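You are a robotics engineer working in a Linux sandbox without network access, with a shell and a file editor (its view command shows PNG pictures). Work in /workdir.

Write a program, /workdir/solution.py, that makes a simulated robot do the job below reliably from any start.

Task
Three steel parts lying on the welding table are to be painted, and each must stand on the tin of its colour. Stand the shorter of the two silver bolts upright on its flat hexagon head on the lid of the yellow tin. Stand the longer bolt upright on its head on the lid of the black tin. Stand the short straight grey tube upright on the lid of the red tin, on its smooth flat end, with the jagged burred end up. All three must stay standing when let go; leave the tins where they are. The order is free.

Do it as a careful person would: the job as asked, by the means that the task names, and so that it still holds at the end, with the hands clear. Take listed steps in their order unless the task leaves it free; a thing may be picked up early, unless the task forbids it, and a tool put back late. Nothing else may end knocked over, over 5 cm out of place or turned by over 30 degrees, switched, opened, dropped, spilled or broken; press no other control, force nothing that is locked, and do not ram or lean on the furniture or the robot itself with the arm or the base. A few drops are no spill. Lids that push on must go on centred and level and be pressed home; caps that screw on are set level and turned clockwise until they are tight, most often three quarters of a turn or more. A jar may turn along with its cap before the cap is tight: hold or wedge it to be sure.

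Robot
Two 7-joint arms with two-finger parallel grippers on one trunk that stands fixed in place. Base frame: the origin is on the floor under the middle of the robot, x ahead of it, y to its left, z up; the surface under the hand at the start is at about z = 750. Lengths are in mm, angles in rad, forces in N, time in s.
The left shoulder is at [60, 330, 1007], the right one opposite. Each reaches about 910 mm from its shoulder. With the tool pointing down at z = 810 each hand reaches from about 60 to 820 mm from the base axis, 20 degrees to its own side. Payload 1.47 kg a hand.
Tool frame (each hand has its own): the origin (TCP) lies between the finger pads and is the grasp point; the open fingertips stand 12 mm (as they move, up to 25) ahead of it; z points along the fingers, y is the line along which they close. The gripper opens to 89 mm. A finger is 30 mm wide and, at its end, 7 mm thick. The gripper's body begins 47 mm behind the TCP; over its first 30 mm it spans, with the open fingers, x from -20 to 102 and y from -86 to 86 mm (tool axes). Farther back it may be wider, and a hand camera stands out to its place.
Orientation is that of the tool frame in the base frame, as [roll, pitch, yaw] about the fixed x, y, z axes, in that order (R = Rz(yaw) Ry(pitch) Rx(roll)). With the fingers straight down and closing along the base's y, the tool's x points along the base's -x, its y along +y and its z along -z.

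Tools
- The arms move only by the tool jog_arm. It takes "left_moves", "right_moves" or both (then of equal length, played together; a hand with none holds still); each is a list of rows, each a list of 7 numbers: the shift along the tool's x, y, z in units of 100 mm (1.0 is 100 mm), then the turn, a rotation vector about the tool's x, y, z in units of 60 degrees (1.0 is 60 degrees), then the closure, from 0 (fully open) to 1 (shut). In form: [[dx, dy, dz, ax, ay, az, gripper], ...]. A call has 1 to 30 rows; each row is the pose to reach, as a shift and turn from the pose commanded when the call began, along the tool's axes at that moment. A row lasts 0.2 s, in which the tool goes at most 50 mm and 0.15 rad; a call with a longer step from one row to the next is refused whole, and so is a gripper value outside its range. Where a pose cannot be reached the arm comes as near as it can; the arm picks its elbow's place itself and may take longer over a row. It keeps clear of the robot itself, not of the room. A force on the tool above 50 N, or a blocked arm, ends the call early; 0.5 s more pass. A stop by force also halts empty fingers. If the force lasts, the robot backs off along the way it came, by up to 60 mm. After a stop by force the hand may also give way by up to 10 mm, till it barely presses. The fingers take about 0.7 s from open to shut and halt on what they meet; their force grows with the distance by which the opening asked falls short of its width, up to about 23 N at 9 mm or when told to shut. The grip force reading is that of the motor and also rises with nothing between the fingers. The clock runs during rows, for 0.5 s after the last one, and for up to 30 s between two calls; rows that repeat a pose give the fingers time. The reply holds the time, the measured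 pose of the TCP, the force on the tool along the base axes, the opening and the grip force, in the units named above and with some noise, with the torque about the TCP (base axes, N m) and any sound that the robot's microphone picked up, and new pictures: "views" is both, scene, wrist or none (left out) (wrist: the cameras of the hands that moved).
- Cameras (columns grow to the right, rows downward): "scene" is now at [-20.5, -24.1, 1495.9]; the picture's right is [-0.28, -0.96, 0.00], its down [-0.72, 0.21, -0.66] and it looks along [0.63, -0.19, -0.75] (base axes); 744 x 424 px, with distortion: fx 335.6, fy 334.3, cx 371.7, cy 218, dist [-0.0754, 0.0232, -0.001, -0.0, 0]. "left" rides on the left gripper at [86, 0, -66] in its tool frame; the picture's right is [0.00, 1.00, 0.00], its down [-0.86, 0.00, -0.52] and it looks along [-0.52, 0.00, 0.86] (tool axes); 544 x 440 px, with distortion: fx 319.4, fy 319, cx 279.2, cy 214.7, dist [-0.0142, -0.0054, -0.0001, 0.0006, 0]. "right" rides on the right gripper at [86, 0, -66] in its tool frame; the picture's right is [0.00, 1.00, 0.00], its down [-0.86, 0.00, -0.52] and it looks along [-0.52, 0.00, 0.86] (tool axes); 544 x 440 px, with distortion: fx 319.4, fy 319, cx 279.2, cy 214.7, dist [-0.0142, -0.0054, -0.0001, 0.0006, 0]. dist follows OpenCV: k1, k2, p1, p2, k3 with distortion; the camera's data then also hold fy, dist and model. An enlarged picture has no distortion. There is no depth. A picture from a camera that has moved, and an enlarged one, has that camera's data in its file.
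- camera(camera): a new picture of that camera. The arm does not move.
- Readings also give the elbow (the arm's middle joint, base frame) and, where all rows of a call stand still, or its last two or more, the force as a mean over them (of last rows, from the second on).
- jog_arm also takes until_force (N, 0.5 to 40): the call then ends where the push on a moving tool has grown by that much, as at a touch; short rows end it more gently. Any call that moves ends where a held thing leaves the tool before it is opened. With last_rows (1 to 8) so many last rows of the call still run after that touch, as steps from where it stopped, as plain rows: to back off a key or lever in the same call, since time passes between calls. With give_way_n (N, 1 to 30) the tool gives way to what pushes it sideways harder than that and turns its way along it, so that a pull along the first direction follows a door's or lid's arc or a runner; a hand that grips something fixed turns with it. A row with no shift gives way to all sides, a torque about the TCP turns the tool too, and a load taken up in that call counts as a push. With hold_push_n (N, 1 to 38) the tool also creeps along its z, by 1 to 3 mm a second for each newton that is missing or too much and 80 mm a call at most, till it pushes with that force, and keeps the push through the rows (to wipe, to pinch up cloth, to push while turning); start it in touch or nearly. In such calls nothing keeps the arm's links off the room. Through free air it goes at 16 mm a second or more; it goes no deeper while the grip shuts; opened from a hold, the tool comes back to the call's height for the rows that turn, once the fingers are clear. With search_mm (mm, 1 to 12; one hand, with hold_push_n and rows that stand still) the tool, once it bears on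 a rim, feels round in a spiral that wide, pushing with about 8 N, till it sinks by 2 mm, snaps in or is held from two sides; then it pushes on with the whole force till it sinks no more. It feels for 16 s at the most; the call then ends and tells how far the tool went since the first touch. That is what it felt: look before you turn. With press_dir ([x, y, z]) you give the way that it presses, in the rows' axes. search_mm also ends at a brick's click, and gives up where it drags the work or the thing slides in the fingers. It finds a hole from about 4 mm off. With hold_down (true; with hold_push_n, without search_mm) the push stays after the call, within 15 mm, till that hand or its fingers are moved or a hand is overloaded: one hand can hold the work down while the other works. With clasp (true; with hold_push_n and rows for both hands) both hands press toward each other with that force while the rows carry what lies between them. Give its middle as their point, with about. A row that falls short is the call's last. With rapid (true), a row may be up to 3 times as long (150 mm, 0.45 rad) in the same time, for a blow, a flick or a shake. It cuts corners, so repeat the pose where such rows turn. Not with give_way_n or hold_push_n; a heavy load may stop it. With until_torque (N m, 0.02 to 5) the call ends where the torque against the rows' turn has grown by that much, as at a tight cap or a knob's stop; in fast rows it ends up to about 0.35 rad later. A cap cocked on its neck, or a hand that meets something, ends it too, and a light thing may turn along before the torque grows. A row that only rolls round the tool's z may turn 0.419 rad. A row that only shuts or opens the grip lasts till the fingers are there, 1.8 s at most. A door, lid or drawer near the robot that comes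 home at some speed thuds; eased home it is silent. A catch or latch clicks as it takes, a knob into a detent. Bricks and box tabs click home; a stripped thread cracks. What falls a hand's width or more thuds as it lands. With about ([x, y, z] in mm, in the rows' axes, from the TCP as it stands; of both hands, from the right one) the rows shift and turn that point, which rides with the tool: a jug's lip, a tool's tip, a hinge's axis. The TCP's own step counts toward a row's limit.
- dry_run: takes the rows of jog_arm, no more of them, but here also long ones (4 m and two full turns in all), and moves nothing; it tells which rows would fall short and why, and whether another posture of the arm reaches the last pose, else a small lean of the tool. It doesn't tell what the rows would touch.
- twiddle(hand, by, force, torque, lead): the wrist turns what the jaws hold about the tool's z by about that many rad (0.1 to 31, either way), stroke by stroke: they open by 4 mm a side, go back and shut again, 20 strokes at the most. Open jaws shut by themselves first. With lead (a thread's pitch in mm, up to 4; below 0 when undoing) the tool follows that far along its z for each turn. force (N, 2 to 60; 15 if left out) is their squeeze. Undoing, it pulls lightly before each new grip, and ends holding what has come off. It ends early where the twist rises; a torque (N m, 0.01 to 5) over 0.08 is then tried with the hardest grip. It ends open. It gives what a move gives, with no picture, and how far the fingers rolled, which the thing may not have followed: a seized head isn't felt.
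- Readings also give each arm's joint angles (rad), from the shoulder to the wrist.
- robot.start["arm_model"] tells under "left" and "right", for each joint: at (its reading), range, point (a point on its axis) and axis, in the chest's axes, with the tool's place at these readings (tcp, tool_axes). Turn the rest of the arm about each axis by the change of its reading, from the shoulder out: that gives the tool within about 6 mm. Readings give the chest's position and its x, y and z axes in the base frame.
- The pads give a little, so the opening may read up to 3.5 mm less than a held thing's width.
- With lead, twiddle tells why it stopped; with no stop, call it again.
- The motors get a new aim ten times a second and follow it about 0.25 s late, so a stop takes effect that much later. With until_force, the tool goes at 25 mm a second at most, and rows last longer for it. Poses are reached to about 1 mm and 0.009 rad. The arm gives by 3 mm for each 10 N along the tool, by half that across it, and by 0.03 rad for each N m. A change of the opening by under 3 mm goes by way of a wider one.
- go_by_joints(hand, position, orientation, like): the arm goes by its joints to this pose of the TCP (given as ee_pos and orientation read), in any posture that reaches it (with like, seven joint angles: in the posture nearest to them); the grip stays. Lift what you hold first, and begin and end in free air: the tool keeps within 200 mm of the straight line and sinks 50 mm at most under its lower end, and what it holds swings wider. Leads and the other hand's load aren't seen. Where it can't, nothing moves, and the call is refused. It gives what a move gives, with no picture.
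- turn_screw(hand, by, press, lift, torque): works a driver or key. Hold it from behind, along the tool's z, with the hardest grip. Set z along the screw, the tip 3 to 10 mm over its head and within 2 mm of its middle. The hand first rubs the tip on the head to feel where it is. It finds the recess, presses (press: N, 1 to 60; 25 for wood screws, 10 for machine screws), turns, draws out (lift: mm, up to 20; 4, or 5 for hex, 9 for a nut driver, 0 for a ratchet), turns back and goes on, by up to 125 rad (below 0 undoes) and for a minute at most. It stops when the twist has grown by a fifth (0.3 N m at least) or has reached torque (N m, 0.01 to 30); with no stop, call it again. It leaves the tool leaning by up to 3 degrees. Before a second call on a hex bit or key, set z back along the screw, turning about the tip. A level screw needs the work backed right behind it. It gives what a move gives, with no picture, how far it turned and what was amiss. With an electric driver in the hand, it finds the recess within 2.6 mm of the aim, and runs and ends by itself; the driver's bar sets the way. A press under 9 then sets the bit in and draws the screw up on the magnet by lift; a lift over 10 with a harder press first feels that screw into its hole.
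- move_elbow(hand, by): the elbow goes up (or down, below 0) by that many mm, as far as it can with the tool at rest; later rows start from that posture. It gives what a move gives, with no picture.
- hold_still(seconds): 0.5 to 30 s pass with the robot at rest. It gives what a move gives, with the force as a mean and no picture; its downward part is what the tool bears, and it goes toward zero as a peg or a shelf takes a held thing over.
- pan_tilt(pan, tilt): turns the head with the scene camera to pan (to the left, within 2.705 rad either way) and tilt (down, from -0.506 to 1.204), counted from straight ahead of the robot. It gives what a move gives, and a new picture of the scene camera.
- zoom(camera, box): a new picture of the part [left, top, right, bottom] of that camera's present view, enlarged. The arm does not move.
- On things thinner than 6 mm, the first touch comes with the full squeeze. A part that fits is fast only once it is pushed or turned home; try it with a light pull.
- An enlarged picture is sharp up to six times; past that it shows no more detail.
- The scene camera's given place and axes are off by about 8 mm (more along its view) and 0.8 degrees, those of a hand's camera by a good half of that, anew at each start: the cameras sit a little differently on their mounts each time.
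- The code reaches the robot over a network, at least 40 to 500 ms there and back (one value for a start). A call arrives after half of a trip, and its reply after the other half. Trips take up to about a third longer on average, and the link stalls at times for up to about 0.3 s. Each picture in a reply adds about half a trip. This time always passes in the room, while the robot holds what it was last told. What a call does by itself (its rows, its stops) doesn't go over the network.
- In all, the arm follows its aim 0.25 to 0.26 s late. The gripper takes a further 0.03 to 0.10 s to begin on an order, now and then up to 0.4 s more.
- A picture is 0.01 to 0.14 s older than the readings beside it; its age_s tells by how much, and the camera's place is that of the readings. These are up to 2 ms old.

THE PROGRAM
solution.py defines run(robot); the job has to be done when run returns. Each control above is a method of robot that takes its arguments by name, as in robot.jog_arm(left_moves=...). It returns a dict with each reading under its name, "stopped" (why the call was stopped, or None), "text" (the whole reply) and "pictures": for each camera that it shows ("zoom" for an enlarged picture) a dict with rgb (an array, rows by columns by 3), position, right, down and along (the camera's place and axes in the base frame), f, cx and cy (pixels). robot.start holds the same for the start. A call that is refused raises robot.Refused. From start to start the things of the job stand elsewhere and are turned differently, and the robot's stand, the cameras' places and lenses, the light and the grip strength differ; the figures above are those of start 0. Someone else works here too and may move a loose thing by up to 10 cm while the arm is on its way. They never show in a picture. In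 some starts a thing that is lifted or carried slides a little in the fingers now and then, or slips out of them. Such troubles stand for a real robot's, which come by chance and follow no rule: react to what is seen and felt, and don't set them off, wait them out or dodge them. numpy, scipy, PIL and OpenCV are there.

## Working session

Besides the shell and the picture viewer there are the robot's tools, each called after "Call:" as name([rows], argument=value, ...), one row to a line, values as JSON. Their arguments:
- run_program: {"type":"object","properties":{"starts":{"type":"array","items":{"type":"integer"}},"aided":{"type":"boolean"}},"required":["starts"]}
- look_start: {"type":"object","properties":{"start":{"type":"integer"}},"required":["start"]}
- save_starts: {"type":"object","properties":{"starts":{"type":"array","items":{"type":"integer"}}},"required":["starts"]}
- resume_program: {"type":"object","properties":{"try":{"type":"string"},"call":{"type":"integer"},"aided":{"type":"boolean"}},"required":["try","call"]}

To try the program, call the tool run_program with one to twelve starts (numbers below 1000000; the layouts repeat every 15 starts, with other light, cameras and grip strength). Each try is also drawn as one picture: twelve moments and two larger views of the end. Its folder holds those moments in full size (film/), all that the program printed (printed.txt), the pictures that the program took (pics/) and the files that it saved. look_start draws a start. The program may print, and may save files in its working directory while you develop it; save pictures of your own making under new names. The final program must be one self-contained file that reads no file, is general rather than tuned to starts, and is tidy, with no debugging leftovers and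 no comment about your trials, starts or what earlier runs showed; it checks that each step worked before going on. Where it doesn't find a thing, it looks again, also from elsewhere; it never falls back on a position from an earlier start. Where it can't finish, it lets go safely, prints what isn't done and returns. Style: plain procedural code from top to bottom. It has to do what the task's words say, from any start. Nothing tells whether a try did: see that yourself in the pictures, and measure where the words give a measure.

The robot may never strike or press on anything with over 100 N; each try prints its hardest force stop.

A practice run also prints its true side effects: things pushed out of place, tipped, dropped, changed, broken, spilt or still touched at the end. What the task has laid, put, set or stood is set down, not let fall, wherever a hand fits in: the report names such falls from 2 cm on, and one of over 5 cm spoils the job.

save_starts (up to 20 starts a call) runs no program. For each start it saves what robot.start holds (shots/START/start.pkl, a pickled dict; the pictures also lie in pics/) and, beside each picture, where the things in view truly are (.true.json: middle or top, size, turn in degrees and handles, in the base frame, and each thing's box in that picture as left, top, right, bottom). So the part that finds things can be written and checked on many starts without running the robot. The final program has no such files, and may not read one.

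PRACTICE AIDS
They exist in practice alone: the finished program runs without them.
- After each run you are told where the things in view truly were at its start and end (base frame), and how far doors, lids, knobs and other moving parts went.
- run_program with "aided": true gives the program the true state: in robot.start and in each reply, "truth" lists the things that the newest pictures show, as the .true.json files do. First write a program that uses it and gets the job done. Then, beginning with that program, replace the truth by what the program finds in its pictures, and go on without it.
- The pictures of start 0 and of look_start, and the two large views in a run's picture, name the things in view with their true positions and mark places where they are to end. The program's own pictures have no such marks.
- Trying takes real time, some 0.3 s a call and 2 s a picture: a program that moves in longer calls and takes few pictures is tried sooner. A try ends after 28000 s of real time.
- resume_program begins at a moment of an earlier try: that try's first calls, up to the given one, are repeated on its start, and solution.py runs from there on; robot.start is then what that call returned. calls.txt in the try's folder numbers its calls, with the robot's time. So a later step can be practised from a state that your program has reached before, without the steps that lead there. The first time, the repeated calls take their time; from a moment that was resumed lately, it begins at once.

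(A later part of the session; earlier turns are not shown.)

```bash
cd /workdir; ls; ls dev old; wc -l dev/*.py; cat dev/a_head.py
```

```text
dev
old
pics
runs
shots
solution.py
start0
dev:
a_head.py
aided.py
b_motion.py
base.py
build.py
c_vision.py
common.py
d_plan.py
e_look.py
f_main.py
inject.py
mont.py
show.py
stats.py
t_cal.py
t_cases.py
t_fam.py
t_fam2.py
t_fing.py
t_fit.py
t_lid.py
t_mc.py
t_mc2.py
t_more.py
t_plan.py
t_reg.py
t_wide.py
z_dev.py

old:
a_head.py
aided.py
b_motion.py
base.py
c_vision.py
common.py
d_plan.py
dev_007
dev_009
mont.py
show.py
t_cal.py
t_fing.py
t_fit.py
t_more.py
t_plan.py
t_wide.py
  260 dev/a_head.py
  136 dev/aided.py
  150 dev/b_motion.py
   23 dev/base.py
    9 dev/build.py
  350 dev/c_vision.py
   21 dev/common.py
  122 dev/d_plan.py
  196 dev/e_look.py
  177 dev/f_main.py
   23 dev/inject.py
   14 dev/mont.py
   10 dev/show.py
   17 dev/stats.py
   16 dev/t_cal.py
   20 dev/t_cases.py
   34 dev/t_fam.py
   15 dev/t_fam2.py
   21 dev/t_fing.py
   11 dev/t_fit.py
   13 dev/t_lid.py
   18 dev/t_mc.py
    9 dev/t_mc2.py
   22 dev/t_more.py
   36 dev/t_plan.py
   11 dev/t_reg.py
    5 dev/t_wide.py
   51 dev/z_dev.py
 1790 total
"""Stand two bolts and a tube upright on the lids of their paint tins."""
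import itertools
from collections import Counter

import cv2
import numpy as np
from scipy.spatial.transform import Rotation

HANDS = ("left", "right")
UP = np.array([0.0, 0.0, 1.0])
DEG = np.pi / 180

TABLE_Z = 750.0
TIN_RADIUS = 43.0
TIN_HEIGHT = 100.0
LID_Z = TABLE_Z + TIN_HEIGHT
HEAD_HEIGHT = 9.0
THREAD_TURNS = 10
FULL_GAP = 89.0
FINGER_HALF_WIDTH = 15.0
FINGER_THICKNESS = 7.0
CAMERA_PLACE = np.array([86.0, 0.0, -66.0])
CAMERA_TILT = 31.2 * DEG
MIDDLE_OF_REACH = np.array([580.0, 0.0])

TINS = ("yellow tin", "black tin", "red tin")

# A thing's own frame has its origin in the middle of the face it is to stand on, z along
# its axis, and x upward while it lies. rest: height of that origin while it lies; dip: how
# far its axis then slopes down; holds: places along the axis where it can be gripped, each
# with its width there, the first being the one for standing it up.
PARTS = {
    "short bolt": dict(tin="yellow tin", length=49.0, radius=12.0, rest=10.9, dip=5 * DEG,
                       holds=[(35.5, 14.0), (4.5, 22.5), (45.0, 14.0)]),
    "long bolt": dict(tin="black tin", length=64.0, radius=12.0, rest=10.9, dip=4 * DEG,
                      holds=[(38.5, 14.0), (4.5, 22.5), (60.0, 14.0)]),
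    "tube": dict(tin="red tin", length=110.0, radius=18.0, rest=17.0, dip=0.0,
                 holds=[(62.0, 34.0), (28.0, 34.0), (96.0, 34.0), (10.0, 34.0)]),
}

# Qualities of an outline's fit: it confirms a known pose, is worth a closer look, counts as
# a sighting, or needs no second look.
AS_EXPECTED, LIKELY, SURE, PLAIN = 0.23, 0.27, 0.42, 0.54
ATTEMPTS_PER_PART = 24


# ---------------------------------------------------------------- geometry

def unit(v):
    return v / np.maximum(np.linalg.norm(v, axis=-1, keepdims=True), 1e-9)


def grid(*axes):
    """All combinations of the given values, one to a row."""
    return np.stack(np.meshgrid(*axes, indexing="ij"), -1).reshape(-1, len(axes))


def make_pose(position, yaw=0.0, pitch=0.0):
    """4 x 4 poses, turned by pitch about y and then by yaw about z; arguments may be stacked."""
    position = np.asarray(position, float)
    yaw, pitch, _ = np.broadcast_arrays(yaw, pitch, position[..., 0])
    cy, sy, cp, sp = np.cos(yaw), np.sin(yaw), np.cos(pitch), np.sin(pitch)
    pose = np.zeros(yaw.shape + (4, 4))
    pose[..., :3, 0] = np.stack([cy * cp, sy * cp, -sp], -1)
    pose[..., :2, 1] = np.stack([-sy, cy], -1)
    pose[..., :3, 2] = np.stack([cy * sp, sy * sp, cp], -1)
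    pose[..., :3, 3] = position
    pose[..., 3, 3] = 1.0
    return pose


def shifted(pose, by):
    pose = pose.copy()
    pose[..., :3, 3] += by
    return pose


def apply(pose, points):
    """Points of a pose's own frame in the outer frame."""
    return points @ np.swapaxes(pose[..., :3, :3], -1, -2) + pose[..., None, :3, 3]


def lying_pose(name, middle, heading, floor=TABLE_Z):
    """Pose of a part that lies with its middle over a point and its top end toward heading."""
    part = PARTS[name]
    middle = np.asarray(middle, float)
    height = np.full(middle.shape[:-1] + (1,), floor + part["rest"])
    pose = make_pose(np.concatenate([middle, height], -1), heading, np.pi / 2 + part["dip"])
    pose[..., :2, 3] -= pose[..., :2, 2] * part["length"] / 2
    return pose @ make_pose([0, 0, 0], np.pi)


def middle_of(name, pose):
    length = TIN_HEIGHT if name in TINS else PARTS[name]["length"]
    return pose[:3, 3] + pose[:3, 2] * length / 2


def heading_of(pose):
    return np.arctan2(pose[1, 2], pose[0, 2])


def is_upright(pose):
    return pose[2, 2] > 0.9


def floor_of(pose):
    return LID_Z if pose[2, 3] > LID_Z - 20 else TABLE_Z


def mismatch(name, pose, other):
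    """How far apart two poses of a thing put its foot or its middle."""
    return np.linalg.norm([pose[:3, 3] - other[:3, 3], middle_of(name, pose) - middle_of(name, other)], axis=1).max()


def fingertip_reach(gap):
    """How far the fingertips stand ahead of the TCP; they swing forward on 55 mm links."""
    return np.sqrt(55.0 ** 2 - (gap / 2 - 9.0) ** 2) - 30.0


def side_grip(name, hold, lean, room, flipped=False, tilt=0.0):
    """A grip across a part: the tool's pose in the part's frame, the width held and the opening.

    The fingers lean toward the part's foot and tilt round its axis, and their lowest corner just
    clears the surface on which it lies. The hand camera is on the foot's side, unless flipped.
    """
    place, width = hold
    height = PARTS[name]["rest"] - (place + 5) * np.tan(PARTS[name]["dip"])
    depth = height / np.cos(tilt) - ((width + room) / 2 + FINGER_THICKNESS) * abs(np.tan(tilt))
    tip = [FINGER_HALF_WIDTH * abs(np.sin(lean)) - depth, 0.0, place - FINGER_HALF_WIDTH * np.sin(lean)]
    pose = (make_pose([0, 0, 0], tilt) @ make_pose(tip, np.pi, np.pi / 2 + lean)
            @ make_pose([0, 0, -fingertip_reach(width)], np.pi * flipped))
    return dict(pose=pose, width=width, opening=width + room)


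def end_grip(name, lean, flipped):
    """Like side_grip, but on the two ends of a bolt, with the fingers leaning to one side of it."""
    length = PARTS[name]["length"]
    depth = PARTS[name]["rest"] - (length + 7) * np.tan(PARTS[name]["dip"])
    tip = [FINGER_HALF_WIDTH * abs(np.sin(lean)) - depth, -FINGER_HALF_WIDTH * np.sin(lean), length / 2]
    roll = np.pi / 2 + np.pi * flipped
    pose = make_pose(tip, np.pi + lean, np.pi / 2) @ make_pose([0, 0, -fingertip_reach(length)], roll)
    return dict(pose=pose, width=length, opening=length + 14)


# ---------------------------------------------------------------- arm model

def read_arm(start, hand):
    """The arm's joint axes and tool pose in the base frame, at the start's joint readings."""
    model = start["arm_model"][hand]
    chest = np.eye(4)
    chest[:3, :3], chest[:3, 3] = np.transpose(start["chest axes"]), start["chest position"]
    tool = np.eye(4)
    tool[:3, :3], tool[:3, 3] = np.transpose(model["tool_axes"]), model["tcp"]
    return dict(at=np.array(model["at"]), limits=np.array(model["range"]).T, tool=chest @ tool,
                points=apply(chest, np.array(model["point"])),
                axes=unit(np.array(model["axis"]) @ chest[:3, :3].T))


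def forward(arm, joints):
    """Tool poses, joint points and joint axes for rows of joint angles."""
    chain = np.tile(np.eye(4), (len(joints), 1, 1))
    step = chain.copy()
    points, axes = [], []
    for point, axis, angles in zip(arm["points"], arm["axes"], (joints - arm["at"]).T):
        points.append(chain[:, :3, :3] @ point + chain[:, :3, 3])
        axes.append(chain[:, :3, :3] @ axis)
        step[:, :3, :3] = Rotation.from_rotvec(angles[:, None] * axis).as_matrix()
        step[:, :3, 3] = point - step[:, :3, :3] @ point
        chain = chain @ step
    return chain @ arm["tool"], np.stack(points, 1), np.stack(axes, 1)


def settle(arm, goals, joints, free_roll=False):
    """Damped least squares toward the goals, with the elbow up and the joints off their limits."""
    low, high = arm["limits"] + [[0.12], [-0.12]]
    if free_roll:
        low[6], high[6] = -20.0, 20.0
    for turn in range(24):
        tool, points, axes = forward(arm, joints)
        twist = Rotation.from_matrix(goals[:, :3, :3] @ tool[:, :3, :3].transpose(0, 2, 1))
        error = np.c_[(goals[:, :3, 3] - tool[:, :3, 3]) / 300, twist.as_rotvec()]
        columns = np.concatenate([np.cross(axes, tool[:, None, :3, 3] - points) / 300, axes], 2)
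        jacobian = columns.transpose(0, 2, 1)
        columns = columns * np.where((low < joints) & (joints < high), 1.0, 0.02)[..., None]
        wish = 0.5 * (np.clip(joints, low + 0.2, high - 0.2) - joints)
        wish[:, 2] -= 0.3 * joints[:, 2]
        wish *= turn < 19
        rest = error[..., None] - jacobian @ wish[..., None]
        step = wish + (columns @ np.linalg.solve(jacobian @ columns + 0.002 * np.eye(6), rest))[..., 0]
        step /= np.maximum(1.0, np.abs(step).max(1, keepdims=True) / 0.4)
        joints = np.clip(joints + step, low, high)
    return joints, np.linalg.norm(error, axis=1) < 0.006


def inverse(arm, goals, seeds=None):
    """Joint angles for stacked tool poses, and whether each is reached short of full stretch."""
    if seeds is None:
        seeds = np.tile(arm["at"] * [1, 0, 0, 0.75, 0, 1, 0], (len(goals), 1))
        wrists = goals[:, :3, 3] - 200 * goals[:, :3, 2] - arm["points"][0]
        now = forward(arm, seeds)[0][:, :3, 3] - arm["points"][0]
        swing = np.arctan2(wrists[:, 1], wrists[:, 0]) - np.arctan2(now[:, 1], now[:, 0])
        seeds[:, 0] += swing * arm["axes"][0, 2]
        tool, _, axes = forward(arm, seeds)
        have, want = tool[:, :3, 1], goals[:, :3, 1]
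        seeds[:, 6] = np.arctan2((np.cross(have, want) * axes[:, 6]).sum(1), (have * want).sum(1))
        seeds = settle(arm, goals, seeds, free_roll=True)[0]
        seeds[:, 6] = (seeds[:, 6] + np.pi) % (2 * np.pi) - np.pi
    joints, reached = settle(arm, goals, seeds)
    points = forward(arm, joints)[1]
    links = np.linalg.norm(np.diff(arm["points"][[0, 3, 5]], axis=0), axis=1).sum()
    return joints, reached & (np.linalg.norm(points[:, 5] - points[:, 0], axis=1) < links - 8)


def hand_spheres(gap):
    """Spheres (x, y, z, radius) in the tool frame that cover the hand; the fingers come first."""
    tip, y = fingertip_reach(gap), gap / 2
    half = np.array([[-8, y + 3, tip - 7, 9], [8, y + 3, tip - 7, 9], [0, y + 4, tip - 24, 16],
                     [0, y + 9, tip - 45, 18], [0, y + 18, tip - 65, 21], [0, y / 2 + 45, -70, 22],
                     [0, 25, -72, 32], [0, 20, -105, 40]])
    middle = [[0, 0, -145, 46], [0, 0, -190, 48], [0, 0, -240, 52], [88, 0, -74, 25], [62, 0, -105, 16]]
    return np.vstack([np.stack([half, half * [1, -1, 1, 1]], 1).reshape(-1, 4), middle])


def part_spheres(name):
    part = PARTS[name]
    heights = np.linspace(part["radius"] / 2, part["length"] - part["radius"] / 2, 4)
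    return np.c_[heights[:, None] * UP, np.full(4, part["radius"] + 2)]


def obstacles(world, without=None):
    """Upright cylinders (x, y, radius, top) round the robot's shoulders and neck, the tins and the parts."""
    shoulders = np.array([arm["points"][0] for arm in world["arms"].values()])
    posts = [[x, y, 100.0, z + 80] for x, y, z in shoulders] + [[-60.0, 0.0, 60.0, 1600.0]]
    for name, pose in world["poses"].items():
        if name in TINS and name != without:
            posts.append([*pose[:2, 3], TIN_RADIUS, LID_Z])
        elif name != without:
            spheres = part_spheres(name)
            for (x, y, z), radius in zip(apply(pose, spheres[:, :3]), spheres[:, 3]):
                posts.append([x, y, radius + 12 * is_upright(pose), z + radius])
    return np.array(posts)


def gap_to_posts(centres, radii, posts):
    """Least distance from each row of spheres to the upright cylinders."""
    aside = np.linalg.norm(centres[..., None, :2] - posts[:, :2], axis=-1) - posts[:, 2]
    above = centres[..., None, 2] - posts[:, 3]
    distance = np.hypot(np.maximum(aside, 0), np.maximum(above, 0)) - radii[:, None]
    return distance.min((-1, -2), initial=500.0)


def clearance(tools, points, gap, posts):
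    """Least distance from hand and forearm to the cylinders and, the fingers apart, to the table."""
    spheres = hand_spheres(gap)
    shares = np.linspace(0, 1, 7)[:, None]
    forearm = points[:, None, 5] * (1 - shares) + points[:, None, 3] * shares
    centres = np.concatenate([apply(tools, spheres[:, :3]), forearm], 1)
    radii = np.r_[spheres[:, 3], np.linspace(55, 75, 7)]
    over_table = (centres[:, 10:, 2] - radii[10:]).min(1) - TABLE_Z
    return np.minimum(gap_to_posts(centres, radii, posts), over_table)
```

```bash
cd /workdir; cat dev/b_motion.py dev/d_plan.py
```

```text
# ---------------------------------------------------------------- moving

def tool_pose(world, hand):
    pose = np.eye(4)
    pose[:3, :3] = Rotation.from_euler("xyz", world["reply"][hand + "_orientation"]).as_matrix()
    pose[:3, 3] = world["reply"][hand + "_ee_pos"]
    return pose


def joints_now(world, hand):
    return np.array(world["reply"][hand + "_joint angles"])


def finger_gap(world, hand):
    return world["reply"][hand + "_finger_gap"]


def is_at(world, hand, goal):
    miss = np.linalg.inv(tool_pose(world, hand)) @ goal
    return np.linalg.norm(miss[:3, 3]) < 5 and Rotation.from_matrix(miss[:3, :3]).magnitude() < 0.06


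def follow(world, hand, poses, **options):
    """Take the tool through stacked poses, one to a row. True if nothing stopped the move."""
    for first in range(0, len(poses), 24):
        changes = np.linalg.inv(tool_pose(world, hand)) @ poses[first:first + 24]
        turns = Rotation.from_matrix(changes[:, :3, :3]).as_rotvec()
        rows = np.c_[changes[:, :3, 3] / 100, turns / (60 * DEG), np.full(len(turns), world["closure"][hand])]
        try:
            world["reply"] = world["robot"].jog_arm(**{hand + "_moves": rows.tolist()}, **options)
        except world["robot"].Refused:
            say("JOG REFUSED")  # DEV
            return False
        log(world, hand, "jog %d" % len(rows), poses[first:first + 24][-1])  # DEV
        if world["reply"]["stopped"]:
            return False
    return True


def jog(world, hand, goal, step=25.0, **options):
    """Go straight to a pose, by step mm a row. True if nothing stopped the move."""
    start = tool_pose(world, hand)
    turn = Rotation.from_matrix(goal[:3, :3] @ start[:3, :3].T).as_rotvec()
    count = 2 + int(max(np.linalg.norm(goal[:3, 3] - start[:3, 3]) / step, np.linalg.norm(turn) / 0.12))
    poses = np.linspace(start, goal, count)
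    poses[:, :3, :3] = Rotation.from_rotvec(np.linspace(0, turn, count)).as_matrix() @ start[:3, :3]
    return follow(world, hand, poses[1:], **options)


def nudge(world, hand, by, step=15.0, **options):
    return jog(world, hand, shifted(tool_pose(world, hand), by), step, **options)


def touch_down(world, hand, depth):
    """Sink slowly by up to depth mm. True if the move ended early, as at a touch."""
    return not nudge(world, hand, -depth * UP, step=0.8, until_force=3.0)


def set_fingers(world, hand, *gaps):
    """Take the fingers through the given openings, with the tool at rest."""
    rows = [[0.0] * 6 + [float(np.clip(1 - gap / FULL_GAP, 0, 1))] for gap in gaps]
    if rows[-1][6] != world["closure"][hand]:
        world["closure"][hand] = rows[-1][6]
        world["reply"] = world["robot"].jog_arm(**{hand + "_moves": rows + rows[-1:]})
        log(world, hand, "fingers")  # DEV


def plan_route(world, hand, goal, like, load, steady):
    """The lowest clear way across, from over the tool to over the goal, as tool poses and joint angles.

    The joints turn evenly on the way; if steady, the tool is also kept from sagging.
    """
    arm, posts = world["arms"][hand], obstacles(world)
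    ladders = []
    for end, joints in ((tool_pose(world, hand), joints_now(world, hand)),
                        (goal, inverse(arm, goal[None], like[None])[0][0])):
        rungs = np.array([shifted(end, height * UP) for height in range(20, 300, 20)])
        raised, reached = inverse(arm, rungs, np.tile(joints, (len(rungs), 1)))
        ladders.append([(end, joints), *zip(rungs[reached], raised[reached])])
    best, best_room = None, 0.0
    pairs = sorted(itertools.product(*ladders), key=lambda pair: sum((rung[2, 3] - TABLE_Z) ** 4 for rung, _ in pair))
    for (first, first_joints), (last, last_joints) in pairs:
        tools = forward(arm, np.linspace(first_joints, last_joints, 11))[0]
        count = 2 + int(10 * np.linalg.norm(np.diff(tools, axis=0) / [0.17, 0.17, 0.17, 30], axis=(1, 2)).max())
        path = np.linspace(first_joints, last_joints, count)
        tools, points, _ = forward(arm, path)
        sag = steady * np.maximum(np.linspace(first[2, 3], last[2, 3], count) - tools[:, 2, 3], 0)[:, None] * UP
        tools = np.array([first, *shifted(tools, sag)[1:-1], last])
        room = min(clearance(tools, points + sag[:, None], finger_gap(world, hand), posts).min(),
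                   tools[:, 2, 3].min() - TABLE_Z - 35)
        if load is not None:
            centres = apply(tools, load[:, :3])
            room = min(room, gap_to_posts(centres, load[:, 3], posts).min(), centres[..., 2].min() - TABLE_Z - 15)
        if room > best_room + 1:
            best, best_room = (tools, path), room
        if room >= 24:
            break
    say("route", round(best_room), best and best[0][[0, -1], 2, 3].round())  # DEV
    return best


def swing(world, hand, tools, path):
    """Go by the joints along a route; where that is refused, in shorter legs."""
    angles = Rotation.from_matrix(tools[-1, :3, :3]).as_euler("xyz")
    try:
        world["reply"] = world["robot"].go_by_joints(
            hand=hand, position=tools[-1, :3, 3].tolist(), orientation=angles.tolist(), like=path[-1].tolist())
    except world["robot"].Refused:
        say("SWING REFUSED", np.round(path[-1] - path[0], 1))  # DEV
        half = len(path) // 2
        return (half > 4 and swing(world, hand, tools[:half + 1], path[:half + 1])
                and swing(world, hand, tools[half:], path[half:]))
    log(world, hand, "swing %.2f" % np.abs(path[-1] - joints_now(world, hand)).max(), tools[-1])  # DEV
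    return not world["reply"]["stopped"]


def travel(world, hand, goal, like, load=None, steady=False):
    """Take the hand to a pose in free air, in a posture like the given one. load: spheres round what it holds."""
    route = plan_route(world, hand, goal, like, load, steady)
    if route is None:
        return False
    tools, path = route
    world["parked"].discard(hand)
    return ((is_at(world, hand, tools[0]) or jog(world, hand, tools[0]))
            and (follow(world, hand, tools[1:]) if steady else swing(world, hand, tools, path))
            and is_at(world, hand, tools[-1])
            and (is_at(world, hand, goal) or jog(world, hand, goal, step=15.0))
            and is_at(world, hand, goal))


def park(world, hand):
    """Take a hand to its own side, out of the way of the other arm and of the head's view."""
    arm = world["arms"][hand]
    shoulder = arm["points"][0]
    goals = make_pose([shoulder[0] + 320, shoulder[1] * 1.3, LID_Z + 220], np.arange(0, 360, 20) * DEG, np.pi)
    for _ in range(3):
        if hand in world["parked"]:
            return
        joints, reached = inverse(arm, goals)
        best = np.argmin(np.abs(joints[:, 6] - 0.6 * joints_now(world, hand)[6]) + 100 * ~reached)
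        if travel(world, hand, goals[best], joints[best]):
            world["parked"].add(hand)
        else:
            nudge(world, hand, 50 * UP, until_force=8.0)


def make_way_for(world, hand):
    park(world, HANDS[1 - HANDS.index(hand)])


# ---------------------------------------------------------------- planning

def rate_poses(world, hand, tools, gap, posts):
    """Joint angles for stacked tool poses, and a cost that is infinite where a pose won't do."""
    arm = world["arms"][hand]
    joints, reached = inverse(arm, tools)
    points = forward(arm, joints)[1]
    room = clearance(tools, points, gap, posts)
    lift = np.maximum(0, LID_Z + 60 - tools[:, 2, 3:]) * UP
    stretch = np.linalg.norm(points[:, 5] + lift - points[:, 0], axis=1)
    across = -tools[:, 1, 3] * np.sign(points[:, 0, 1])
    spare = np.minimum(joints - arm["limits"][0], arm["limits"][1] - joints).min(1)
    cost = (np.maximum(0, 35 - room) ** 2 / 100 + np.maximum(0, stretch - 615) / 10
            + np.maximum(0, across - 150) / 50 + 5 * np.maximum(0, 0.45 - spare)
            + 8 * np.maximum(0, 0.35 - np.abs(joints[:, 5])))
    for failed in world["shunned"][hand]:
        unlike = np.linalg.norm((tools - failed) / [1, 1, 1, 150], axis=(1, 2))
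        cost += 6 * np.exp(-unlike ** 2)
    return joints, np.where(reached & (room > 0), cost, np.inf)


def rate_targets(world, name, hand, grip, targets):
    """Like rate_poses, for poses of a part that the hand holds with the given grip."""
    posts = obstacles(world, without=name)
    middle = middle_of(name, targets[0])
    beneath = (np.linalg.norm(posts[:, :2] - middle[:2], axis=1) < posts[:, 2]) & (posts[:, 3] < middle[2])
    posts[beneath, 3] -= 25
    return rate_poses(world, hand, targets @ grip["pose"], grip["opening"], posts)


def best_way(world, name, hand, grip, pose, before=None):
    """How best to hold a part in a pose, from any side if it stands; before: the joint angles till then."""
    poses = make_pose(pose[:3, 3], np.arange(0, 360, 8) * DEG) if is_upright(pose) else pose[None]
    joints, cost = rate_targets(world, name, hand, grip, poses)
    if before is not None:
        cost += 0.4 * np.linalg.norm(joints - before, axis=1)
    best = np.argmin(cost)
    return dict(pose=poses[best], joints=joints[best], cost=cost[best])


def lid_pose(world, name):
    return shifted(world["poses"][PARTS[name]["tin"]], TIN_HEIGHT * UP)


def direct_plans(world, name):
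    """Plans with each hand and grip that can stand the part on its tin, whether or not it can be taken so."""
    plans = []
    for hand, lean in itertools.product(HANDS, (32, 38, 44, 50)):
        grip = side_grip(name, PARTS[name]["holds"][0], lean * DEG, room=26.0)
        take = best_way(world, name, hand, grip, world["poses"][name])
        put = best_way(world, name, hand, grip, lid_pose(world, name))
        put["cost"] += abs(lean - 44) / 12
        if np.isfinite(put["cost"]):
            plans.append(dict(hand=hand, grip=grip, take=take, put=put, cost=take["cost"] + put["cost"]))
    return plans


def free_spots(world, name):
    """Places to lay a part down: where it is, and among the places where the parts were first seen."""
    first = world["first places"]
    starts = np.array([first[part] for part in PARTS if part in first])
    hull = cv2.convexHull(np.float32(list(first.values())))
    spots = [spot for spot in np.vstack(starts[:, None] + grid([0, -60, 60], [0, -60, 60]))
             if cv2.pointPolygonTest(hull, spot.tolist(), True) > -45]
    spots = np.array([middle_of(name, world["poses"][name])[:2]] + spots)
    posts = obstacles(world, without=name)
    room = (np.linalg.norm(spots[:, None] - posts[:, :2], axis=2) - posts[:, 2]).min(1)
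    return spots[room >= min(PARTS[name]["length"] / 2 + 15, room.max())]


def all_grips(name, upright):
    """The grips with which a part can be shifted, from the surest to the most awkward."""
    sides, leans = (False, True), np.array([0, -20, 20, -36, 36, -50, 50]) * DEG
    tilts = [0.0] if upright else np.array([0, -1, 1]) * (22 if name == "tube" else 14) * DEG
    grips = [side_grip(name, hold, lean, 10.0 if tilt else 14.0, flipped, tilt)
             for tilt, hold, lean, flipped in itertools.product(tilts, PARTS[name]["holds"], leans, sides)]
    if name != "tube" and not upright:
        grips += [end_grip(name, 0.7 * lean, flipped) for lean, flipped in itertools.product(leans, sides)]
    return grips


def layover_plans(world, name, direct):
    """Plans that lay the part down anew, if possible so that one of the direct plans can take it from there."""
    pose = world["poses"][name]
    headings = np.arange(0, 360, 20) * DEG
    spots = free_spots(world, name)
    targets = lying_pose(name, np.repeat(spots, len(headings), 0), np.tile(headings, len(spots)))
    easiest = sorted(direct, key=lambda plan: plan["put"]["cost"])[:3]
    onward = np.min([2 * rate_targets(world, name, plan["hand"], plan["grip"], targets)[1] + plan["put"]["cost"]
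                     for plan in easiest], 0, initial=60.0)
    onward += np.linalg.norm((targets - pose) / [2, 2, 2, 100], axis=(1, 2))

    plans = []
    for (rank, grip), hand in itertools.product(enumerate(all_grips(name, is_upright(pose))), HANDS):
        take = best_way(world, name, hand, grip, pose)
        plans.append(dict(hand=hand, grip=grip, take=take, cost=take["cost"] + min(rank / 5, 3 + rank / 40)))
        if sum(plan["take"]["cost"] < 2 for plan in plans) >= 12:
            break
    plans = sorted(plans, key=lambda plan: plan["cost"])[:12]
    for plan in plans:
        joints, cost = rate_targets(world, name, plan["hand"], plan["grip"], targets)
        cost += onward + 0.4 * np.linalg.norm(joints - plan["take"]["joints"], axis=1)
        best = np.argmin(cost)
        plan["put"] = dict(pose=targets[best], joints=joints[best])
        plan["cost"] += cost[best]
    return plans


def plan_move(world, name):
    """How to move a part: straight to its tin if there is room, else to a better pose on the table."""
    direct = direct_plans(world, name)
    if not direct:
        return None
    best = min(direct, key=lambda plan: plan["cost"])
    if best["cost"] > min(plan["put"]["cost"] for plan in direct) + 3 + 2 * min(world["attempts"][name], 3):
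        layover = min(layover_plans(world, name, direct), key=lambda plan: plan["cost"])
        if np.isfinite(layover["cost"]):
            return layover
    best["put"] = best_way(world, name, best["hand"], best["grip"], lid_pose(world, name), best["take"]["joints"])
    return best if np.isfinite(best["cost"]) else None
```

```bash
cd /workdir; cat dev/c_vision.py
```

```text
# ---------------------------------------------------------------- pictures

def make_view(picture, offset=(0.0, 0.0, 0.0)):
    """A picture without distortion, with its projection; offset corrects the camera's place.

    sight tells for each pixel how far, measured level from the eye, nothing is known to be in the way.
    """
    lens = np.array([[picture["f"], 0, picture["cx"]],
                     [0, picture.get("fy", picture["f"]), picture["cy"]], [0, 0, 1.0]])
    rgb = np.ascontiguousarray(picture["rgb"])
    if picture.get("dist") is not None:
        maps = cv2.initUndistortRectifyMap(lens, np.array(picture["dist"], float), None, lens,
                                           rgb.shape[1::-1], cv2.CV_32FC1)
        rgb = cv2.remap(rgb, *maps, cv2.INTER_CUBIC, borderMode=cv2.BORDER_REPLICATE)
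    axes = np.array([picture["right"], picture["down"], picture["along"]])
    return dict(rgb=rgb, f=picture["f"], eye=picture["position"] + np.array(offset), axes=axes,
                matrix=lens @ axes, sight=np.full(rgb.shape[:2], np.inf, np.float32))


def project(view, points):
    seen = (points - view["eye"]) @ view["matrix"].T
    return seen[..., :2] / np.maximum(seen[..., 2:], 1.0)


def pixels_per_mm(view, point):
    return view["f"] / max((point - view["eye"]) @ view["axes"][2], 50.0)


def locate(view, points):
    """Row and column of each point, and whether it lies in the picture and is not covered."""
    height, width = view["sight"].shape
    columns, rows = np.moveaxis(np.rint(project(view, points)).astype(int), -1, 0)
    inside = (columns > 1) & (columns < width - 2) & (rows > 1) & (rows < height - 2)
    rows, columns = rows * inside, columns * inside
    away = (points[..., 0] - view["eye"][0]) ** 2 + (points[..., 1] - view["eye"][1]) ** 2
    return rows, columns, inside & (away < view["sight"][rows, columns] ** 2)


def covered(view, corners, beyond=0.0):
    """The view with the picture of a convex solid masked out, from the given level distance on."""
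    limit = np.full_like(view["sight"], np.inf)
    corners = corners[(corners - view["eye"]) @ view["axes"][2] > 10]
    if len(corners) > 2:
        cv2.fillConvexPoly(limit, cv2.convexHull(np.rint(project(view, corners)).astype(np.int32)), float(beyond))
    return dict(view, sight=np.minimum(view["sight"], limit))


def circle(radius, height, degrees):
    """Points and tangents of a circle round the z axis, six numbers to a row."""
    c, s = np.cos(np.multiply(degrees, DEG)), np.sin(np.multiply(degrees, DEG))
    return np.c_[radius * c, radius * s, height + 0 * c, -s, c, 0 * c]


def finger_solids(tool, gap):
    tip, y = fingertip_reach(gap), gap / 2
    blocks = [grid([-16, 16], [y - 0.5, y + 9], [tip + 1, tip - 45]),
              grid([-16, 16], [y, y + 13], [tip - 17, tip - 45]),
              grid([-16, 20], [y, y + 26], [tip - 40, tip - 70])]
    return [apply(tool, block * [1, side, 1]) for block in blocks for side in (1, -1)]


def solid(name, pose):
    """Corners of a cylinder round a thing."""
    radius, length = (TIN_RADIUS + 1, TIN_HEIGHT) if name in TINS else (PARTS[name]["radius"], PARTS[name]["length"])
    return apply(pose, np.vstack([circle(radius, z, np.arange(0, 360, 15))[:, :3] for z in (0, length)]))


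def log_grey(view, sigma):
    grey = np.log(view["rgb"].astype(np.float32).mean(2) + 20)
    return cv2.GaussianBlur(grey, (0, 0), sigma)


def shading_at(view, grey, points):
    return cv2.remap(grey, project(view, points).astype(np.float32), None, cv2.INTER_LINEAR)


def edge_maps(view, point, slacks, firm=1.0):
    """Strength of sharp edges from 0 to 1, in eight directions for each slack (mm at the point)."""
    scale = pixels_per_mm(view, point)
    sigma = max(0.7, 0.4 * scale)
    slopes = []
    for blur in (sigma, 3 * sigma + 1):
        grey = log_grey(view, blur)
        slopes.append((cv2.Sobel(grey, -1, 1, 0) / 8, cv2.Sobel(grey, -1, 0, 1) / 8))
    (across, down), soft = slopes
    faint = max(4.5 * np.percentile(np.hypot(across - soft[0], down - soft[1]), 15), 0.005)
    direction, maps = np.arctan2(across, -down), []
    for angle in np.arange(8) * np.pi / 8:
        c, s = float(np.cos(angle)), float(np.sin(angle))
        size = np.maximum(np.abs(across * s - down * c) - 0.7 * np.abs(soft[0] * s - soft[1] * c) - faint, 0)
        maps.append(np.float32(size / (size + 2 * firm * faint) * np.maximum(np.cos(2 * (direction - angle)), 0)))
    sizes = [2 * int(slack * scale + 0.5) + 1 for slack in slacks]
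    return np.stack([cv2.dilate(layer, cv2.getStructuringElement(cv2.MORPH_ELLIPSE, (size, size)))
                     for size in sizes for layer in maps])


def edge_support(view, maps, points, tangents, slack_index=0):
    """How strong an edge the picture has at each point along its tangent, and whether it is in view."""
    way = project(view, points + tangents) - project(view, points)
    bins = np.rint(np.arctan2(way[..., 1], way[..., 0]) * 8 / np.pi).astype(int) % 8
    rows, columns, visible = locate(view, points)
    return maps[bins + 8 * slack_index, rows, columns] * visible, visible


def climb(score, start, steps, rounds):
    """The best value near start on ever finer grids, and its score; score takes rows of values."""
    best, steps = np.array(start, float), np.array(steps, float)
    pattern = grid(*[[0, -1, 1, -2, 2]] * len(steps))
    for _ in range(rounds):
        trials = best + pattern * steps
        scores = score(trials)
        best, steps = trials[np.argmax(scores)], steps * 0.6
    return best, scores.max()


def camera_offset(picture, tool, gap):
    """Where a hand camera really sits, as a shift in the tool frame, from the outline of the fingers."""
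    tip, y = fingertip_reach(gap), gap / 2
    corners = np.array([[-15.5, y + 0.5, tip - 24], [-15.5, y + 0.5, tip], [15.5, y + 0.5, tip],
                        [15.5, y + 7.5, tip], [15.5, y + 7.5, tip - 18]])
    edges = np.vstack([np.c_[np.linspace(a, b, 14)[2:-2], np.tile(unit(b - a), (10, 1))]
                       for a, b in zip(corners, corners[1:])])
    edges = np.vstack([edges, edges * [1, -1, 1, 1, -1, 1]])
    view = make_view(picture)
    maps = edge_maps(view, tool[:3, 3], [0.0], firm=4.0)

    def score(offsets):
        points = apply(tool, edges[:, :3] - offsets[:, None])
        return edge_support(view, maps, points, edges[:, 3:] @ tool[:3, :3].T)[0].mean(1)

    across = np.arange(-13, 14.0)
    trials = grid(across, across, np.arange(-28, 29, 2.0)) @ view["axes"] @ tool[:3, :3]
    return climb(score, trials[np.argmax(score(trials))], [0.6] * 3, 3)


# ---------------------------------------------------------------- outlines

def lines(sides, start, end, count, toward=0.0):
    """Points and tangents of lines along the z axis, at the given places along y."""
    places = grid([toward], sides, np.linspace(start, end, count))
    return np.c_[places, np.tile(UP, (len(places), 1))]


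def crosswise(samples):
    return np.c_[samples[:, :3], np.tile([0, 1, 0], (len(samples), 1))]


def jagged(height, side=0):
    """Edges that run across a tube's rim, as those of burrs do."""
    rim = circle(17.3, height, side + np.linspace(-50, 50, 7))
    return np.vstack([np.c_[rim[:, :3], rim[:, 3:] * slant + UP] for slant in (-0.8, 0.8)])


def outline(name):
    """The edges that a round thing shows to an eye on its +x side.

    A feature has a weight (below zero where there should be no edge), is exact or loose in
    its place, and is made of pieces that show always, or only from above or below along the axis.
    """
    exact, loose, always, above, below = 0, 1, 0, 1, -1
    near = np.linspace(-60, 60, 5)
    far = near + 180
    if name in TINS:
        around = np.arange(0, 360, 15)
        features = [
            (2, exact, [(circle(34.8, 100, around), always), (circle(36.6, 100, around + 7), always)]),
            (1, exact, [(circle(43, 100, around), always)]),
            (1, exact, [(lines([-41.5, 41.5], 8, 80, 6), always), (circle(43, 2, near), always),
                        (circle(43, 90, near), always)]),
            (-1, exact, [(circle(30, 100, around), always)]),
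            (-1, exact, [(circle(41.5, z, near), always) for z in (15, 25, 75)])]
    elif name == "tube":
        features = [
            (2, exact, [(lines([-16.7, 16.7], 3, 100, 10), always)]),
            (1.5, exact, [(circle(17, 0, near), always), (circle(17, 0, far), below)]),
            (2, loose, [(jagged(108), always), (jagged(108, 180), above)]),
            (-1.5, loose, [(jagged(2), always)]),
            (-2, loose, [(circle(17, z, [-35, 35]), always) for z in range(9, 100, 10)]),
            (-1, exact, [(circle(17, -7, near), above), (circle(17, -7, far), below),
                         (lines([-16.7, 16.7], -14, -8, 2), always),
                         (circle(18, 118, near), below), (circle(18, 118, far), above)])]
    else:
        end = PARTS[name]["length"]
        wide = np.array([-65, -50, -25, 0, 25, 50, 65])
        features = [
            (0.7, exact, [(lines([-6.6, 6.6], 14, end - 1, 8), always)]),
            (2, loose, [(circle(6.6, z, [-45, 0, 45]), always) for z in np.linspace(16, end - 2, 8)]),
            (0.7, exact, [(lines([-11.8, 11.8], 2, 8, 3), always)]),
            (1.5, exact, [(circle(11.2, 0.3, wide), always), (circle(11.2, 0.3, far), below),
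                          (circle(11.2, 9, wide), always)]),
            (0.7, exact, [(circle(6.6, end, near), always), (circle(6.6, end, far), above)]),
            (-0.7, exact, [(circle(11.2, z, [-20, 20]), always) for z in (4, 5, 6.5)]),
            (-1.5, loose, [(crosswise(lines([-9.5, 9.5], 22, end, 8)), always)]),
            (-0.5, exact, [(lines([-13, 13], 22, end, 4), always)]),
            (-1, loose, [(circle(6, end + beyond, side[1:4]), seen)
                         for beyond in (6, 10) for side, seen in ((near, below), (far, above))]),
            (-0.7, loose, [(circle(12, -9, near[1:4]), above), (circle(12, -9, far[1:4]), below)])]
    rows = np.vstack([np.c_[samples, np.tile([seen, slack, k], (len(samples), 1))]
                      for k, (_, slack, pieces) in enumerate(features) for samples, seen in pieces])
    return dict(points=rows[:, :3], tangents=rows[:, 3:6], shown=rows[:, 6], slack=rows[:, 7].astype(int),
                member=np.eye(len(features))[rows[:, 8].astype(int)],
                weights=np.array([feature[0] for feature in features]))


OUTLINES = {name: outline(name) for name in (*TINS, *PARTS)}


def facing(view, poses):
    """The stacked poses, each turned about its own z so that its x faces the camera."""
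    axis, turned = poses[:, :3, 2], poses.copy()
    turned[:, :3, 1] = unit(np.cross(axis, view["eye"] - poses[:, :3, 3]))
    turned[:, :3, 0] = np.cross(turned[:, :3, 1], axis)
    return turned


def match(view, maps, name, poses):
    """For stacked poses: how well the picture shows the thing's outline there, at most 1."""
    model = OUTLINES[name]
    poses = facing(view, poses)
    eyes = (view["eye"] - poses[:, None, :3, 3]) @ poses[:, :3, :3]
    points = model["points"].copy()
    flanks = points[:, 0] == 0
    nearness = (points[flanks, 1] / max(np.median(eyes[..., 0]), 80.0)) ** 2
    points[flanks, 1] /= np.sqrt(1 - nearness)
    tangents = model["tangents"] @ poses[:, :3, :3].transpose(0, 2, 1)
    support, visible = edge_support(view, maps, apply(poses, points), tangents, model["slack"])
    shown = model["shown"] * (eyes[..., 2] - points[:, 2]) >= 0
    counted = np.maximum((shown & visible) @ model["member"], 0.6 * (shown @ model["member"]))
    means = (support * shown) @ model["member"] / np.maximum(counted, 1)
    global MEANS; MEANS = means  # DEV
    return means @ model["weights"] / model["weights"].clip(0).sum()


def thread_share(view, grey, name, poses):
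    """For stacked poses: the share of the shading along a bolt's shank that repeats with its thread."""
    along = np.linspace(HEAD_HEIGHT, PARTS[name]["length"], 4 * THREAD_TURNS + 1)
    shank = np.vstack([circle(6.5, along, np.full(len(along), angle))[:, :3] for angle in (-20, 20)])
    points = apply(facing(view, poses), shank)
    shading = shading_at(view, grey, points).reshape(len(poses), 2, -1).mean(1)
    ripple = np.diff(shading) * locate(view, points[:, 1:len(along)])[2]
    power = np.abs(np.fft.rfft(ripple * np.hanning(len(along) + 1)[1:-1] ** 0.5)) ** 2
    return power[:, THREAD_TURNS] / (power[:, 3:19].sum(1) + 0.02)


def burr_share(view, grey, pose):
    """Of the roughness along a tube's two rims, the share of the top one."""
    angles, roughness = np.arange(-66, 67, 3), []
    for end in (0.0, PARTS["tube"]["length"]):
        arcs = np.stack([circle(17.3, end + z, angles)[:, :3] for z in range(-4, 5)])
        points = apply(facing(view, pose[None])[0], arcs)
        shading = shading_at(view, grey, points)
        steps = (shading[2:] - shading[:-2]) * locate(view, points[1:-1])[2]
        kinks = np.abs(steps[:, :-4] - 2 * steps[:, 2:-2] + steps[:, 4:])
        roughness.append(np.median(kinks, 1).max() + 0.005)
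    return roughness[1] / sum(roughness)


def resting_poses(name, upright, floor, values):
    """Poses for rows of x, y and, for a thing that lies, its heading."""
    if upright:
        return make_pose(np.c_[values[:, :2], np.full(len(values), floor)])
    return lying_pose(name, values[:, :2], values[:, 2], floor)


def matching_maps(view, focus):
    """Edge maps for a rough and for a fine fit of things near a point."""
    sharp, near, loose = np.split(edge_maps(view, focus, [0.3, 0.9, 2.0]), 3)
    return np.vstack([loose, loose]), np.vstack([0.5 * sharp + 0.35 * near + 0.15 * loose, loose])


def best_first(fits):
    return sorted(fits, key=lambda fit: -fit[0])


def spot_things(view, name, upright, floor, centre, reach, count, heading=None):
    """The best few fits (quality, pose) of a thing that rests within reach of a point.

    Thread and burrs tell what it is and which way it lies, unless that is known as a heading.
    """
    places = centre + grid(*[np.arange(-reach, reach + 1, 4.0)] * 2)
    level = floor + (TIN_HEIGHT if name in TINS else 8)
    focus = np.r_[centre, level]
    rough, fine = matching_maps(view, focus)
    scale = pixels_per_mm(view, focus)
    grey = log_grey(view, max(0.4, 0.5 * scale))
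    if reach > 60:
        rows, columns, visible = locate(view, np.c_[places, np.full(len(places), level)])
        size = 1 + int(scale * (90 if name in TINS else 45 if name == "tube" else 14))
        places = places[cv2.blur(rough.max(0), (size, size))[rows, columns] * visible > 0.12]
    trials = places
    if not upright:
        headings = np.arange(0, 360, 8) * DEG if heading is None else [heading]
        trials = np.c_[np.repeat(places, len(headings), 0), np.tile(headings, len(places))]

    def shape(values, maps):
        return match(view, maps, name, resting_poses(name, upright, floor, values))

    def thread(values):
        return thread_share(view, grey, name, resting_poses(name, upright, floor, values))

    def for_all(score):
        return np.concatenate([score(trials[k:k + 500]) for k in range(0, len(trials), 500)] + [[]])

    threaded = name.endswith("bolt") and heading is None
    bonus = 0.0
    if threaded:
        bonus = for_all(thread)
        likely = np.argsort(-bonus)[:4000]
        trials, bonus = trials[likely], 0.5 * np.minimum(bonus[likely], 0.6)
    scores = for_all(lambda values: shape(values, rough)) + bonus
    fits = []
    while len(fits) < count and len(trials):
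        first = trials[np.argmax(scores)]
        values, quality = climb(lambda values: shape(values, fine), first, [2.5, 2.5, 3 * DEG][:len(first)], 6)
        pose = resting_poses(name, upright, floor, values[None])[0]
        if threaded:
            quality *= min(1.0, thread(values[None])[0] / 0.38)
        elif name == "tube" and heading is None:
            quality *= min(1.0, burr_share(view, grey, pose) / 0.72)
        fits.append((quality, pose))
        apart = np.linalg.norm(trials[:, :2] - first[:2], axis=1) > (40 if name in TINS else 14)
        other = apart | (np.cos(trials - first)[:, 2:] < 0).any(1)
        trials, scores = trials[other], scores[other]
    return best_first(fits)


def name_tin(view, pose):
    """Which tin stands there, by the paint under its rim; None if the picture doesn't tell."""
    wall = np.vstack([circle(41.5, z, np.linspace(-60, 60, 16))[:, :3] for z in (64, 70, 76, 81)])
    rows, columns, visible = locate(view, apply(facing(view, pose[None])[0], wall))
    paint = view["rgb"][rows, columns] / (np.median(view["rgb"][view["sight"] > 0], 0) + 1)
    red, green, blue = paint.T
    yellow = np.minimum(red, green) > 1.8 * blue
    reddish = ~yellow & (red > 1.45 * np.maximum(green, blue))
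    black = ~yellow & ~reddish & (paint.max(1) < 0.74)
    shares = (np.array([yellow, black, reddish]) & visible).mean(1)
    global RGB; RGB = (shares.round(2), np.median(paint, 0).round(2))  # DEV
    return TINS[np.argmax(shares)] if shares.max() > 0.4 else None


def shows_wall(view, pose):
    """Whether a view from beside a tin shows both sides of its wall about where the pose puts them."""
    turned = facing(view, pose[None])[0]
    half = TIN_RADIUS / np.sqrt(1 - (TIN_RADIUS / max(np.linalg.norm((view["eye"] - pose[:3, 3])[:2]), 60.0)) ** 2)
    points = apply(turned, lines([-half, half], 66, 98, 12)[:, :3])
    support, visible = edge_support(view, edge_maps(view, points.mean(0), [6.0]), points, UP)
    global WALL; WALL = (support.reshape(2, -1).sum(1) / np.maximum(visible.reshape(2, -1).sum(1), 1e-9)), visible.sum()  # DEV
    return all(support.reshape(2, -1).sum(1) >= 0.48 * visible.reshape(2, -1).sum(1))
```

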